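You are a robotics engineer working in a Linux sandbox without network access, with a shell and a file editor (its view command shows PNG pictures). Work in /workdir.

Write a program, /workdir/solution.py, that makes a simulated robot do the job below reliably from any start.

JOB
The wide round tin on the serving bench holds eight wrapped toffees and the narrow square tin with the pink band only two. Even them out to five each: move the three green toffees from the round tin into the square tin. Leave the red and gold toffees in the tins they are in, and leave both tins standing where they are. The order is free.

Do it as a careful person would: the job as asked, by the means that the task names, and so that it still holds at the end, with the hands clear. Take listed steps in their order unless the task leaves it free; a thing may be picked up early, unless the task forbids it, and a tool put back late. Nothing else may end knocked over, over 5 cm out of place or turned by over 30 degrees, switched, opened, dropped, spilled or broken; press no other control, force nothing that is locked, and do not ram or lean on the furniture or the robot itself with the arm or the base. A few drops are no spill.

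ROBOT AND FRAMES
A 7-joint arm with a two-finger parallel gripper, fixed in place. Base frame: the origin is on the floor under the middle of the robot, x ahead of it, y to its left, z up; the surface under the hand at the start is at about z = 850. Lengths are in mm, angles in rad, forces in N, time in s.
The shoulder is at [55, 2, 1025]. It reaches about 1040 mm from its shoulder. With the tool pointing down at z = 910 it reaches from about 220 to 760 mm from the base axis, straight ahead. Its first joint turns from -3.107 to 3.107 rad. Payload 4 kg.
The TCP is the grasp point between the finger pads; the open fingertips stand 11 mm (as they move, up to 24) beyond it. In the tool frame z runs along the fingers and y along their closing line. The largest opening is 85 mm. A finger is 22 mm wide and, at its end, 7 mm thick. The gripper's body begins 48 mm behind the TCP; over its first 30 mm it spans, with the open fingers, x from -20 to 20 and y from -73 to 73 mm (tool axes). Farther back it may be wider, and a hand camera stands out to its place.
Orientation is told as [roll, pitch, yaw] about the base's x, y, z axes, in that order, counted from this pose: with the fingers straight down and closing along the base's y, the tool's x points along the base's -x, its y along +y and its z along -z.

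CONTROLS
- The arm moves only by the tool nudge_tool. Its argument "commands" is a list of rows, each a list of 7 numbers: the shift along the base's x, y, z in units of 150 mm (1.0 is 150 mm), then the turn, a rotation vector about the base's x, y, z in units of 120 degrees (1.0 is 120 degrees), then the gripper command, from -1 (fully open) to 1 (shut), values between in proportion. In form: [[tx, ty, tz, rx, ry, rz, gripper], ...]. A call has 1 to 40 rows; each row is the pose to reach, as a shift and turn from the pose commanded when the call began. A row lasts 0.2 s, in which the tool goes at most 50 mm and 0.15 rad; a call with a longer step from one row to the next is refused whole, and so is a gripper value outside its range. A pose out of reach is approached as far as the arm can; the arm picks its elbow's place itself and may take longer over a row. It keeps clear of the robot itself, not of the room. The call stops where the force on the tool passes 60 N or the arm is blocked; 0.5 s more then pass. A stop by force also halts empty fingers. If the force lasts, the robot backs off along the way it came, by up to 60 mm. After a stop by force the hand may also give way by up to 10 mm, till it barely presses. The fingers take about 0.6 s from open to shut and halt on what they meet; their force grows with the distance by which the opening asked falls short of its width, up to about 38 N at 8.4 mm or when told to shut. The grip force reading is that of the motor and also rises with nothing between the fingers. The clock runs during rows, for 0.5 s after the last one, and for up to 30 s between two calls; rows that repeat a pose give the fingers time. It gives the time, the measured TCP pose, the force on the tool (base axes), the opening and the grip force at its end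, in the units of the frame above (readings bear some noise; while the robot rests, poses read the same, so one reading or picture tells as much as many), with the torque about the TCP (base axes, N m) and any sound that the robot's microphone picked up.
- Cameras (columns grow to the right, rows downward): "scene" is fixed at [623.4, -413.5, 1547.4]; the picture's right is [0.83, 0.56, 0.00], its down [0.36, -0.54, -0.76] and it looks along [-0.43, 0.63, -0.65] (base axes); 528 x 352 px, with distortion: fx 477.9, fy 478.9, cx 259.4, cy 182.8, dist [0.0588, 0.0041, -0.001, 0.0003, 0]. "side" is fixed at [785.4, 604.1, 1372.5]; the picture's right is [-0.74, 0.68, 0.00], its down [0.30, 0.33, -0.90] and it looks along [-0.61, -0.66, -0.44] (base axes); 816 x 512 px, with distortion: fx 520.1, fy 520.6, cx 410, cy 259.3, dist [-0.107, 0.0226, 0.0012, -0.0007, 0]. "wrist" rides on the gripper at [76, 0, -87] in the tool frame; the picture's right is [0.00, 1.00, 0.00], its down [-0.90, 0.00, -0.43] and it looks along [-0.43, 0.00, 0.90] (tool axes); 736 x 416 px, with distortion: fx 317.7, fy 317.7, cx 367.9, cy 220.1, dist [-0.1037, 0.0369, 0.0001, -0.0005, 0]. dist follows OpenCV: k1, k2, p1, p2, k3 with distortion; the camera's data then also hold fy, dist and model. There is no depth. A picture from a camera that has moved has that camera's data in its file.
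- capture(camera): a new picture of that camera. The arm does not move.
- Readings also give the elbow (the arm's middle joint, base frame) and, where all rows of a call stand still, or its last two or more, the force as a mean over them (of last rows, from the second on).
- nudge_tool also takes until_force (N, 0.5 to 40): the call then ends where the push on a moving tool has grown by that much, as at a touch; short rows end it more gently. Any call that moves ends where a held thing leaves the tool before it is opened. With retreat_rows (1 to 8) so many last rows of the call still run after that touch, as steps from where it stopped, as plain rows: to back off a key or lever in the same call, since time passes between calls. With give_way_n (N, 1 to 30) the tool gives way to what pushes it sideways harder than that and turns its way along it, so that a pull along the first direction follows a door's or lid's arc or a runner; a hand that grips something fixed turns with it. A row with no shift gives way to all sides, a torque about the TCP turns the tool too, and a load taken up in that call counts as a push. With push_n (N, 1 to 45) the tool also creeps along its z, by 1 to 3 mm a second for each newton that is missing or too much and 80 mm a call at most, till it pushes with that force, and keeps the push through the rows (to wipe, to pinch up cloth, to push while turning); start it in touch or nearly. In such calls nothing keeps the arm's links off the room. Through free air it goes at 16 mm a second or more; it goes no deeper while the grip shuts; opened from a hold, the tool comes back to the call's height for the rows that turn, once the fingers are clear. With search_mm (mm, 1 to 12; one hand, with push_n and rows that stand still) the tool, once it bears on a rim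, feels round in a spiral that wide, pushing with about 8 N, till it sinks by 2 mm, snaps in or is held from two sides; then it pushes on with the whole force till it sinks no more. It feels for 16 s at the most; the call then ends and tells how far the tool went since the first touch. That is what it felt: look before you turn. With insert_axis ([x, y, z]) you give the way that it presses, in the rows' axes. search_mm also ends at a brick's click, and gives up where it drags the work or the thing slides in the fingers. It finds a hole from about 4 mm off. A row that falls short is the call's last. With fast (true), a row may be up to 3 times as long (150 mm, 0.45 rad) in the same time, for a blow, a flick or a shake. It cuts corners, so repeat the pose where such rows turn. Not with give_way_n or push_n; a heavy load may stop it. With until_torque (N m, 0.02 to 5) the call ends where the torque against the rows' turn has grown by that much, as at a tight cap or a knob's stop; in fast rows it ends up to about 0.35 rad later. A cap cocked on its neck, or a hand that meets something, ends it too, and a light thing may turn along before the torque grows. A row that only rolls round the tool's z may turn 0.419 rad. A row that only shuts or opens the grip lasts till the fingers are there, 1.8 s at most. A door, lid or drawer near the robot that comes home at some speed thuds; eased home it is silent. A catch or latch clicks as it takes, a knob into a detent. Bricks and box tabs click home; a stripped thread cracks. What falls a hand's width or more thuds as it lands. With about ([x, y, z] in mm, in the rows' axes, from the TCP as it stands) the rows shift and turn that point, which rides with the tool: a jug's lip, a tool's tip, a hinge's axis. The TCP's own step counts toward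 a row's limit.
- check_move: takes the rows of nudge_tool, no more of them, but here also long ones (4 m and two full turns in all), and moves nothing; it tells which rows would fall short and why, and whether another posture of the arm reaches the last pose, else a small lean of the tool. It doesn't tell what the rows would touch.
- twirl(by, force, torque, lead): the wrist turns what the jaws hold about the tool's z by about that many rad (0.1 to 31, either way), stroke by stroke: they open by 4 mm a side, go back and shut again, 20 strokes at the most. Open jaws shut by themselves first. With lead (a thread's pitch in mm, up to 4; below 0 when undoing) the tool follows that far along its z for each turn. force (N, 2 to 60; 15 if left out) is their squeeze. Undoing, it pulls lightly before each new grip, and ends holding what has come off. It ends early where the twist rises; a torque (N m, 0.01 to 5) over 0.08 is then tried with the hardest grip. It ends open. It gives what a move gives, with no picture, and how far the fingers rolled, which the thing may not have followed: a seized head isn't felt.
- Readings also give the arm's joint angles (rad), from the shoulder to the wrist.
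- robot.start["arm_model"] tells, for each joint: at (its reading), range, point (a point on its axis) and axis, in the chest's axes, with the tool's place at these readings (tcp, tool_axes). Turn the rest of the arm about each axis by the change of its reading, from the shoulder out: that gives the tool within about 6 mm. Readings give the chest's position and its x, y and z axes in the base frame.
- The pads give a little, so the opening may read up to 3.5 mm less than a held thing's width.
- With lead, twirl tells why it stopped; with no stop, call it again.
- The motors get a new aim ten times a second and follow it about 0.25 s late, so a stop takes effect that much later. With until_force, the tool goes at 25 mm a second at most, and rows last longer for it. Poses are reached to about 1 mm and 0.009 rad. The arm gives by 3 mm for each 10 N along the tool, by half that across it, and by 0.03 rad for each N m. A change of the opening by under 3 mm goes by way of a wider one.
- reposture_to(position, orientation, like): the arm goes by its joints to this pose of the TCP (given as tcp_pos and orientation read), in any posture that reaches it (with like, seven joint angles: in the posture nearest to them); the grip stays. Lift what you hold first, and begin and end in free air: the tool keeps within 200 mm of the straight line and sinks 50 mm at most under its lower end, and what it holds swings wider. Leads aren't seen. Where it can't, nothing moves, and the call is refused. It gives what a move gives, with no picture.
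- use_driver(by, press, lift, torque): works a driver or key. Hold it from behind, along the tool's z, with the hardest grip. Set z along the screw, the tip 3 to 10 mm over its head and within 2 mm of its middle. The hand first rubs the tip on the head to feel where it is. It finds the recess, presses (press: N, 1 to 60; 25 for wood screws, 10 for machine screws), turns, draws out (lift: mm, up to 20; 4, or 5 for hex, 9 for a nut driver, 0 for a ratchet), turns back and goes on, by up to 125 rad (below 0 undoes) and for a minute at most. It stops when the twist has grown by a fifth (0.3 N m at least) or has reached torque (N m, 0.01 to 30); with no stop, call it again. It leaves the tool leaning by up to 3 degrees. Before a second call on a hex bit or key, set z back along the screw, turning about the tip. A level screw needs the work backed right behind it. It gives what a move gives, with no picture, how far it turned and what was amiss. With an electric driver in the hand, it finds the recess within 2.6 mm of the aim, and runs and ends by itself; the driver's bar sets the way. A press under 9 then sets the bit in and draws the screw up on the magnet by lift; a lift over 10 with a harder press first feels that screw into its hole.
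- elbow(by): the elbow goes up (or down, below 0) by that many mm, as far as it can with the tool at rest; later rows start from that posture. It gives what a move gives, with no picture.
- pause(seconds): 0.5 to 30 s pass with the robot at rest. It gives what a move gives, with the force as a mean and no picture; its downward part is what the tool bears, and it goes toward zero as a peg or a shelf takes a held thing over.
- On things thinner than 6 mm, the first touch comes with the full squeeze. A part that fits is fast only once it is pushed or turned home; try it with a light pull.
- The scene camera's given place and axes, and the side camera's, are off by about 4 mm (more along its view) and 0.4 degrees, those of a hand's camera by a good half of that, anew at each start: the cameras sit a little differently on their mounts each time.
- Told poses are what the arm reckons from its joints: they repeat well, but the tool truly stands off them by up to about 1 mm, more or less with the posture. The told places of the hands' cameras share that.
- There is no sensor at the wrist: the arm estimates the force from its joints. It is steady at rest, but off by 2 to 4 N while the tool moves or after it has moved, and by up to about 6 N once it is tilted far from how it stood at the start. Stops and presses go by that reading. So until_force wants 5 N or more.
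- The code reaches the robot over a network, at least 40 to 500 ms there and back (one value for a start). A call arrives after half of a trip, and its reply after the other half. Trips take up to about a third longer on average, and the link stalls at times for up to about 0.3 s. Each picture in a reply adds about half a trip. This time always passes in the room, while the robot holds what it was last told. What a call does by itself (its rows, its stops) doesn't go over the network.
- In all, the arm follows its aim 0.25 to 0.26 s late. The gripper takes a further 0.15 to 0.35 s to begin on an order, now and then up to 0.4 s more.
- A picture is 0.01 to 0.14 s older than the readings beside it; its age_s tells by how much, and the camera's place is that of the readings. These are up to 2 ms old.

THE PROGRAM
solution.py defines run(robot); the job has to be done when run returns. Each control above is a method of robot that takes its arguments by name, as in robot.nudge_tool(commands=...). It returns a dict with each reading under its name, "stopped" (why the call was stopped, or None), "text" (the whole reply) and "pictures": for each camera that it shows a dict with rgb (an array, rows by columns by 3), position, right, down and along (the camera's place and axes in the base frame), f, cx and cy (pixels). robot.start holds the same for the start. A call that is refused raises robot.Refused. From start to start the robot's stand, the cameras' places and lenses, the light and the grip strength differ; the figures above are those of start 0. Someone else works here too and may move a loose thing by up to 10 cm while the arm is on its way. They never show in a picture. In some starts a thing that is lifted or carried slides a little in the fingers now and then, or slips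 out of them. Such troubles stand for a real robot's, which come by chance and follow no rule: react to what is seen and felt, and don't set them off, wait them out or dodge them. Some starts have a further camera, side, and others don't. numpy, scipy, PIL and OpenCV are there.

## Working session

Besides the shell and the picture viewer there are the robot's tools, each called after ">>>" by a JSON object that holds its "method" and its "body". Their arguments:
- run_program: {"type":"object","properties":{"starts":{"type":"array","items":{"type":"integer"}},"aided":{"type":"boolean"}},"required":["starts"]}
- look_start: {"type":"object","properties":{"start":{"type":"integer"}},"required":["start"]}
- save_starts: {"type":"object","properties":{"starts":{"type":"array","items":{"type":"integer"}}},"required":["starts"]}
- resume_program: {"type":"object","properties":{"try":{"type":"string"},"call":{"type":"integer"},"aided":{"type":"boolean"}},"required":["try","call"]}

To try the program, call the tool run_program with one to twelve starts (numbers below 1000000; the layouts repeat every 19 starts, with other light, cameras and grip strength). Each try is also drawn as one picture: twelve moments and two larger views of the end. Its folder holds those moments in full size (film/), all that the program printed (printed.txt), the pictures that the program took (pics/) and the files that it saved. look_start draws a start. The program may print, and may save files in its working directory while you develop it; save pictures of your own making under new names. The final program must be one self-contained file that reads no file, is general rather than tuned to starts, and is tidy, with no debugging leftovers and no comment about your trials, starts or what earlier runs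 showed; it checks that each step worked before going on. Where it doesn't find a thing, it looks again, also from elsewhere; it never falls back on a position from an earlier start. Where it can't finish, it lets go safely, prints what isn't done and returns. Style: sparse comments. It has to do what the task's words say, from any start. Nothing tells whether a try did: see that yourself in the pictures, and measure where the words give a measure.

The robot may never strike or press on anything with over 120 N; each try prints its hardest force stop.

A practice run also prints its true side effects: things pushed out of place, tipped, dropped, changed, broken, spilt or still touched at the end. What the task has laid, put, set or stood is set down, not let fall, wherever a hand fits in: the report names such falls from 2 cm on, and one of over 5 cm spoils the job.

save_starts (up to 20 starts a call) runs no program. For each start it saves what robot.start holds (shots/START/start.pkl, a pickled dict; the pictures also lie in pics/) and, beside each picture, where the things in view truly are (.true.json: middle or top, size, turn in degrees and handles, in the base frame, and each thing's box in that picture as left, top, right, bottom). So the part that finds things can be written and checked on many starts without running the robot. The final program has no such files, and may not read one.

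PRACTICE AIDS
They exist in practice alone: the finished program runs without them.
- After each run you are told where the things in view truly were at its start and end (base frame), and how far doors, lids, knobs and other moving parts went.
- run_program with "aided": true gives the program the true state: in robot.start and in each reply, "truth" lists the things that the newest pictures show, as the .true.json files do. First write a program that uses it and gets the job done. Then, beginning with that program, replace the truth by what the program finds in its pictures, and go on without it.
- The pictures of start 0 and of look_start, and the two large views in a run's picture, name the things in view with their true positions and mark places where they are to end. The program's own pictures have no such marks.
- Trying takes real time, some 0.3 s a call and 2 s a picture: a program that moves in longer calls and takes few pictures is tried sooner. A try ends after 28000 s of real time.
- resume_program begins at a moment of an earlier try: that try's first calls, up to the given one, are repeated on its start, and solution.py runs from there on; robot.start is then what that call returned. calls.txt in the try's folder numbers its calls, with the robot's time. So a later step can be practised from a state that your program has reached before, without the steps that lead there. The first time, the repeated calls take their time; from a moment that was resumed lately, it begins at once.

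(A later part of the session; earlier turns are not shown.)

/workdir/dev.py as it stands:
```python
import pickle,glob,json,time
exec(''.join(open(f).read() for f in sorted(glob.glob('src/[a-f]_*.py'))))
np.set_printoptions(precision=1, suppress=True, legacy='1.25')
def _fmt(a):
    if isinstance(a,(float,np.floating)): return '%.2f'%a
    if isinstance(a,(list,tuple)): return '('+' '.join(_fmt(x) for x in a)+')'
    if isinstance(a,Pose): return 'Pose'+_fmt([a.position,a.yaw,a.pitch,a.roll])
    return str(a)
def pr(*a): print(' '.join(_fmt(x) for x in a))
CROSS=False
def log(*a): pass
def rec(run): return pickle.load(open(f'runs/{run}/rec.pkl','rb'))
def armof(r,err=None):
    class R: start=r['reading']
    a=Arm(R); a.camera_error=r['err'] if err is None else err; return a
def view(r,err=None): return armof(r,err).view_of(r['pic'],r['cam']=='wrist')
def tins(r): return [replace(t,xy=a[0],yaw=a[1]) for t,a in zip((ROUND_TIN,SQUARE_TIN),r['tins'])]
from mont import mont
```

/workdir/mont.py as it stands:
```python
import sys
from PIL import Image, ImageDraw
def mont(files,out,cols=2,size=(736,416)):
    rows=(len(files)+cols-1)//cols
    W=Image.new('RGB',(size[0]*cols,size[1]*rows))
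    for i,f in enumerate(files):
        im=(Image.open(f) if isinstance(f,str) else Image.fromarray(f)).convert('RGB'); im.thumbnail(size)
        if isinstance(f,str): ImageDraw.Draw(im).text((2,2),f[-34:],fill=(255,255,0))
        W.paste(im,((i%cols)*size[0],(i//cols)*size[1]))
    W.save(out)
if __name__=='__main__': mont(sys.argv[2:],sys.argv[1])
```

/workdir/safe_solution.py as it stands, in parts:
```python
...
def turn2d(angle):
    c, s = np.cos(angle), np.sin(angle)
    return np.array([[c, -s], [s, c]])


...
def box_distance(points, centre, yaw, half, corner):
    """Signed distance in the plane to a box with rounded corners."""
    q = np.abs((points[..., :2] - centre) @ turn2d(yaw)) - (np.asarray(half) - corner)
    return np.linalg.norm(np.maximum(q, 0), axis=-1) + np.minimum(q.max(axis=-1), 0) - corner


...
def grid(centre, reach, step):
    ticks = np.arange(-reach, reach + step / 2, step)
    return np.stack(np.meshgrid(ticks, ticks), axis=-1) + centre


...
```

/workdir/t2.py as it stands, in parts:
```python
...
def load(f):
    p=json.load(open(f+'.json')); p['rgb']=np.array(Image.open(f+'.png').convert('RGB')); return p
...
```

View /tmp/m.png

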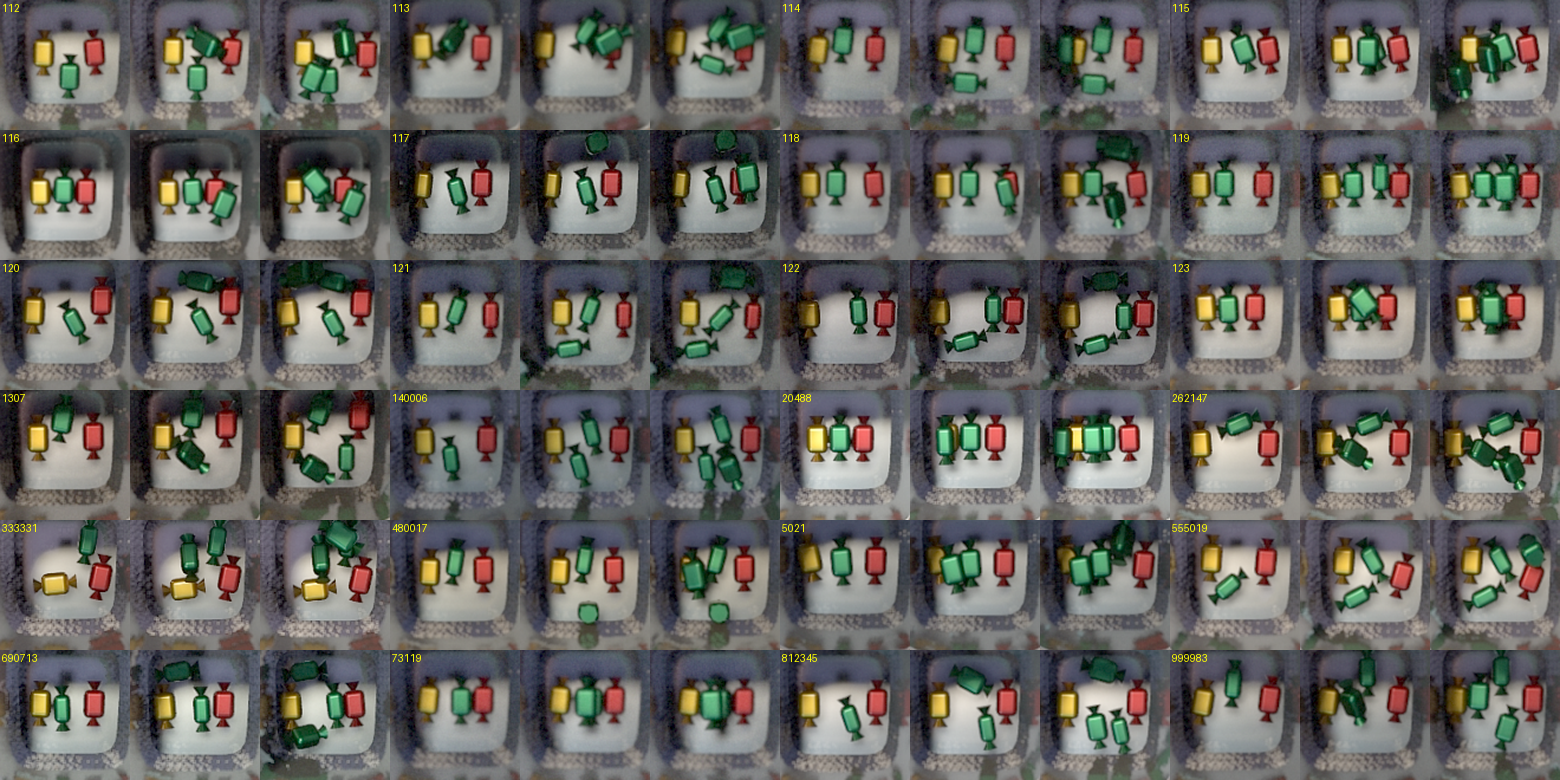

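```bash
cd /workdir && cat > t16.py <<'E'
from dev import *
from itertools import combinations
seen=set(); rows=[]; wall=[]
g=grid(np.zeros(2),15,0.25).reshape(-1,2)
for f in sorted(glob.glob('runs/0[01]*_start*/log.txt')+glob.glob('runs/020_start*/log.txt')):
    for l in open(f):
        if 'INSQ' not in l or '018_' in f: continue
        try: S=json.loads(l.split('INSQ')[1])
        except Exception: continue
        S=[tuple(t) for t in S if t[2]<=7 and min(t[4]%90,90-t[4]%90)<3]
        for a,b in combinations(S,2):
            if (a,b) in seen: continue
            seen.add((a,b))
            w=lambda t: 6 if 80<t[4]<100 else 7.5
            P=g[np.abs(g[:,1])<=w(a)]@turn2d(np.radians(a[3])).T+a[:2]
            d=box_distance(P,np.array(b[:2]),np.radians(b[3]),(15,w(b)),0.01)
            rows.append((d.min(),a,b))
rows.sort()
print(len(rows),np.histogram([r[0] for r in rows],[-9,-4,-3,-2,-1,0,1,2,3])[0])
for r in rows[:8]: pr(r[0],[int(x) for x in r[1]],[int(x) for x in r[2]])
import collections
print(sorted(collections.Counter((int(t[2]),int(round(t[4]/15)*15)) for p in [json.loads(l.split('INSQ')[1]) for f in glob.glob('runs/01[01]_start*/log.txt') for l in open(f) if 'INSQ' in l] for t in p).items()))
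E
python3 t16.py; python3 -c "import mujoco" 2>&1 | tail -1
```

```text
549 [ 0  3  8 17 61 54 50 30]
-3.79 (-14 -11 6 74 180) (2 -25 6 8 0)
-3.67 (7 -8 6 -16 0) (2 11 6 25 0)
-3.22 (23 -14 6 -99 180) (5 0 6 9 0)
-2.81 (18 -10 6 15 0) (-5 -26 6 1 0)
-2.69 (-14 -10 6 68 180) (2 -25 6 9 0)
-2.56 (-4 5 6 95 180) (10 25 6 -4 0)
-2.56 (-10 0 6 40 0) (0 -17 6 -2 0)
-2.34 (18 -2 6 76 180) (-1 -20 6 -5 0)
[((6, 0), 226), ((6, 180), 10), ((7, 90), 37), ((9, 30), 1), ((10, 90), 3), ((11, 30), 2), ((11, 90), 1), ((11, 150), 4), ((12, 45), 2), ((12, 135), 2), ((12, 150), 1), ((13, 105), 1), ((13, 150), 1), ((14, 90), 1), ((15, 90), 3), ((17, 150), 1), ((18, 0), 20), ((18, 180), 2), ((19, 15), 1), ((19, 90), 1), ((19, 150), 1), ((20, 15), 1), ((21, 0), 2), ((21, 30), 1), ((21, 90), 2), ((21, 105), 2), ((27, 90), 3), ((30, 0), 7), ((33, 0), 1)]
```

```bash
cd /workdir && python3 - <<'E'
import glob,json,numpy as np
from PIL import Image
ims=[]
for s in (333331,73119,555019,20488):
    P=sorted(glob.glob(f'runs/022_start{s}/pics/*_wrist.png'))[1:]
    H=[p for p in P if abs(json.load(open(p[:-3]+'json'))['position'][2]-1107)<4 and json.load(open(p[:-3]+'json'))['position'][1]<100]
    a=np.array(Image.open(H[0]).convert('RGB'))[110:310,278:458]/255
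    ims.append(np.array(Image.fromarray((a**0.55*255).astype('uint8')).resize((324,360),Image.LANCZOS)))
Image.fromarray(np.hstack(ims)).save('/tmp/m.png')
E
cmp solution.py runs/022_start333331/solution.py && echo final-is-tested; head -12 solution.py
```

```text
final-is-tested
"""Move the three green toffees from the round tin into the square tin."""
from contextlib import suppress
from dataclasses import dataclass, replace
from functools import cache
from itertools import product

import cv2
import numpy as np
from scipy.optimize import least_squares
from scipy.spatial.transform import Rotation

# Lengths are in mm, angles in rad.
```

View /tmp/m.png

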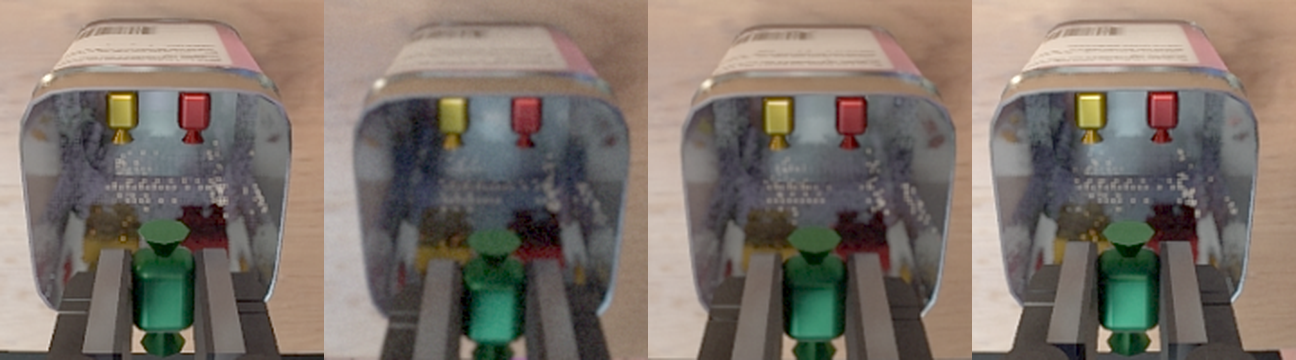

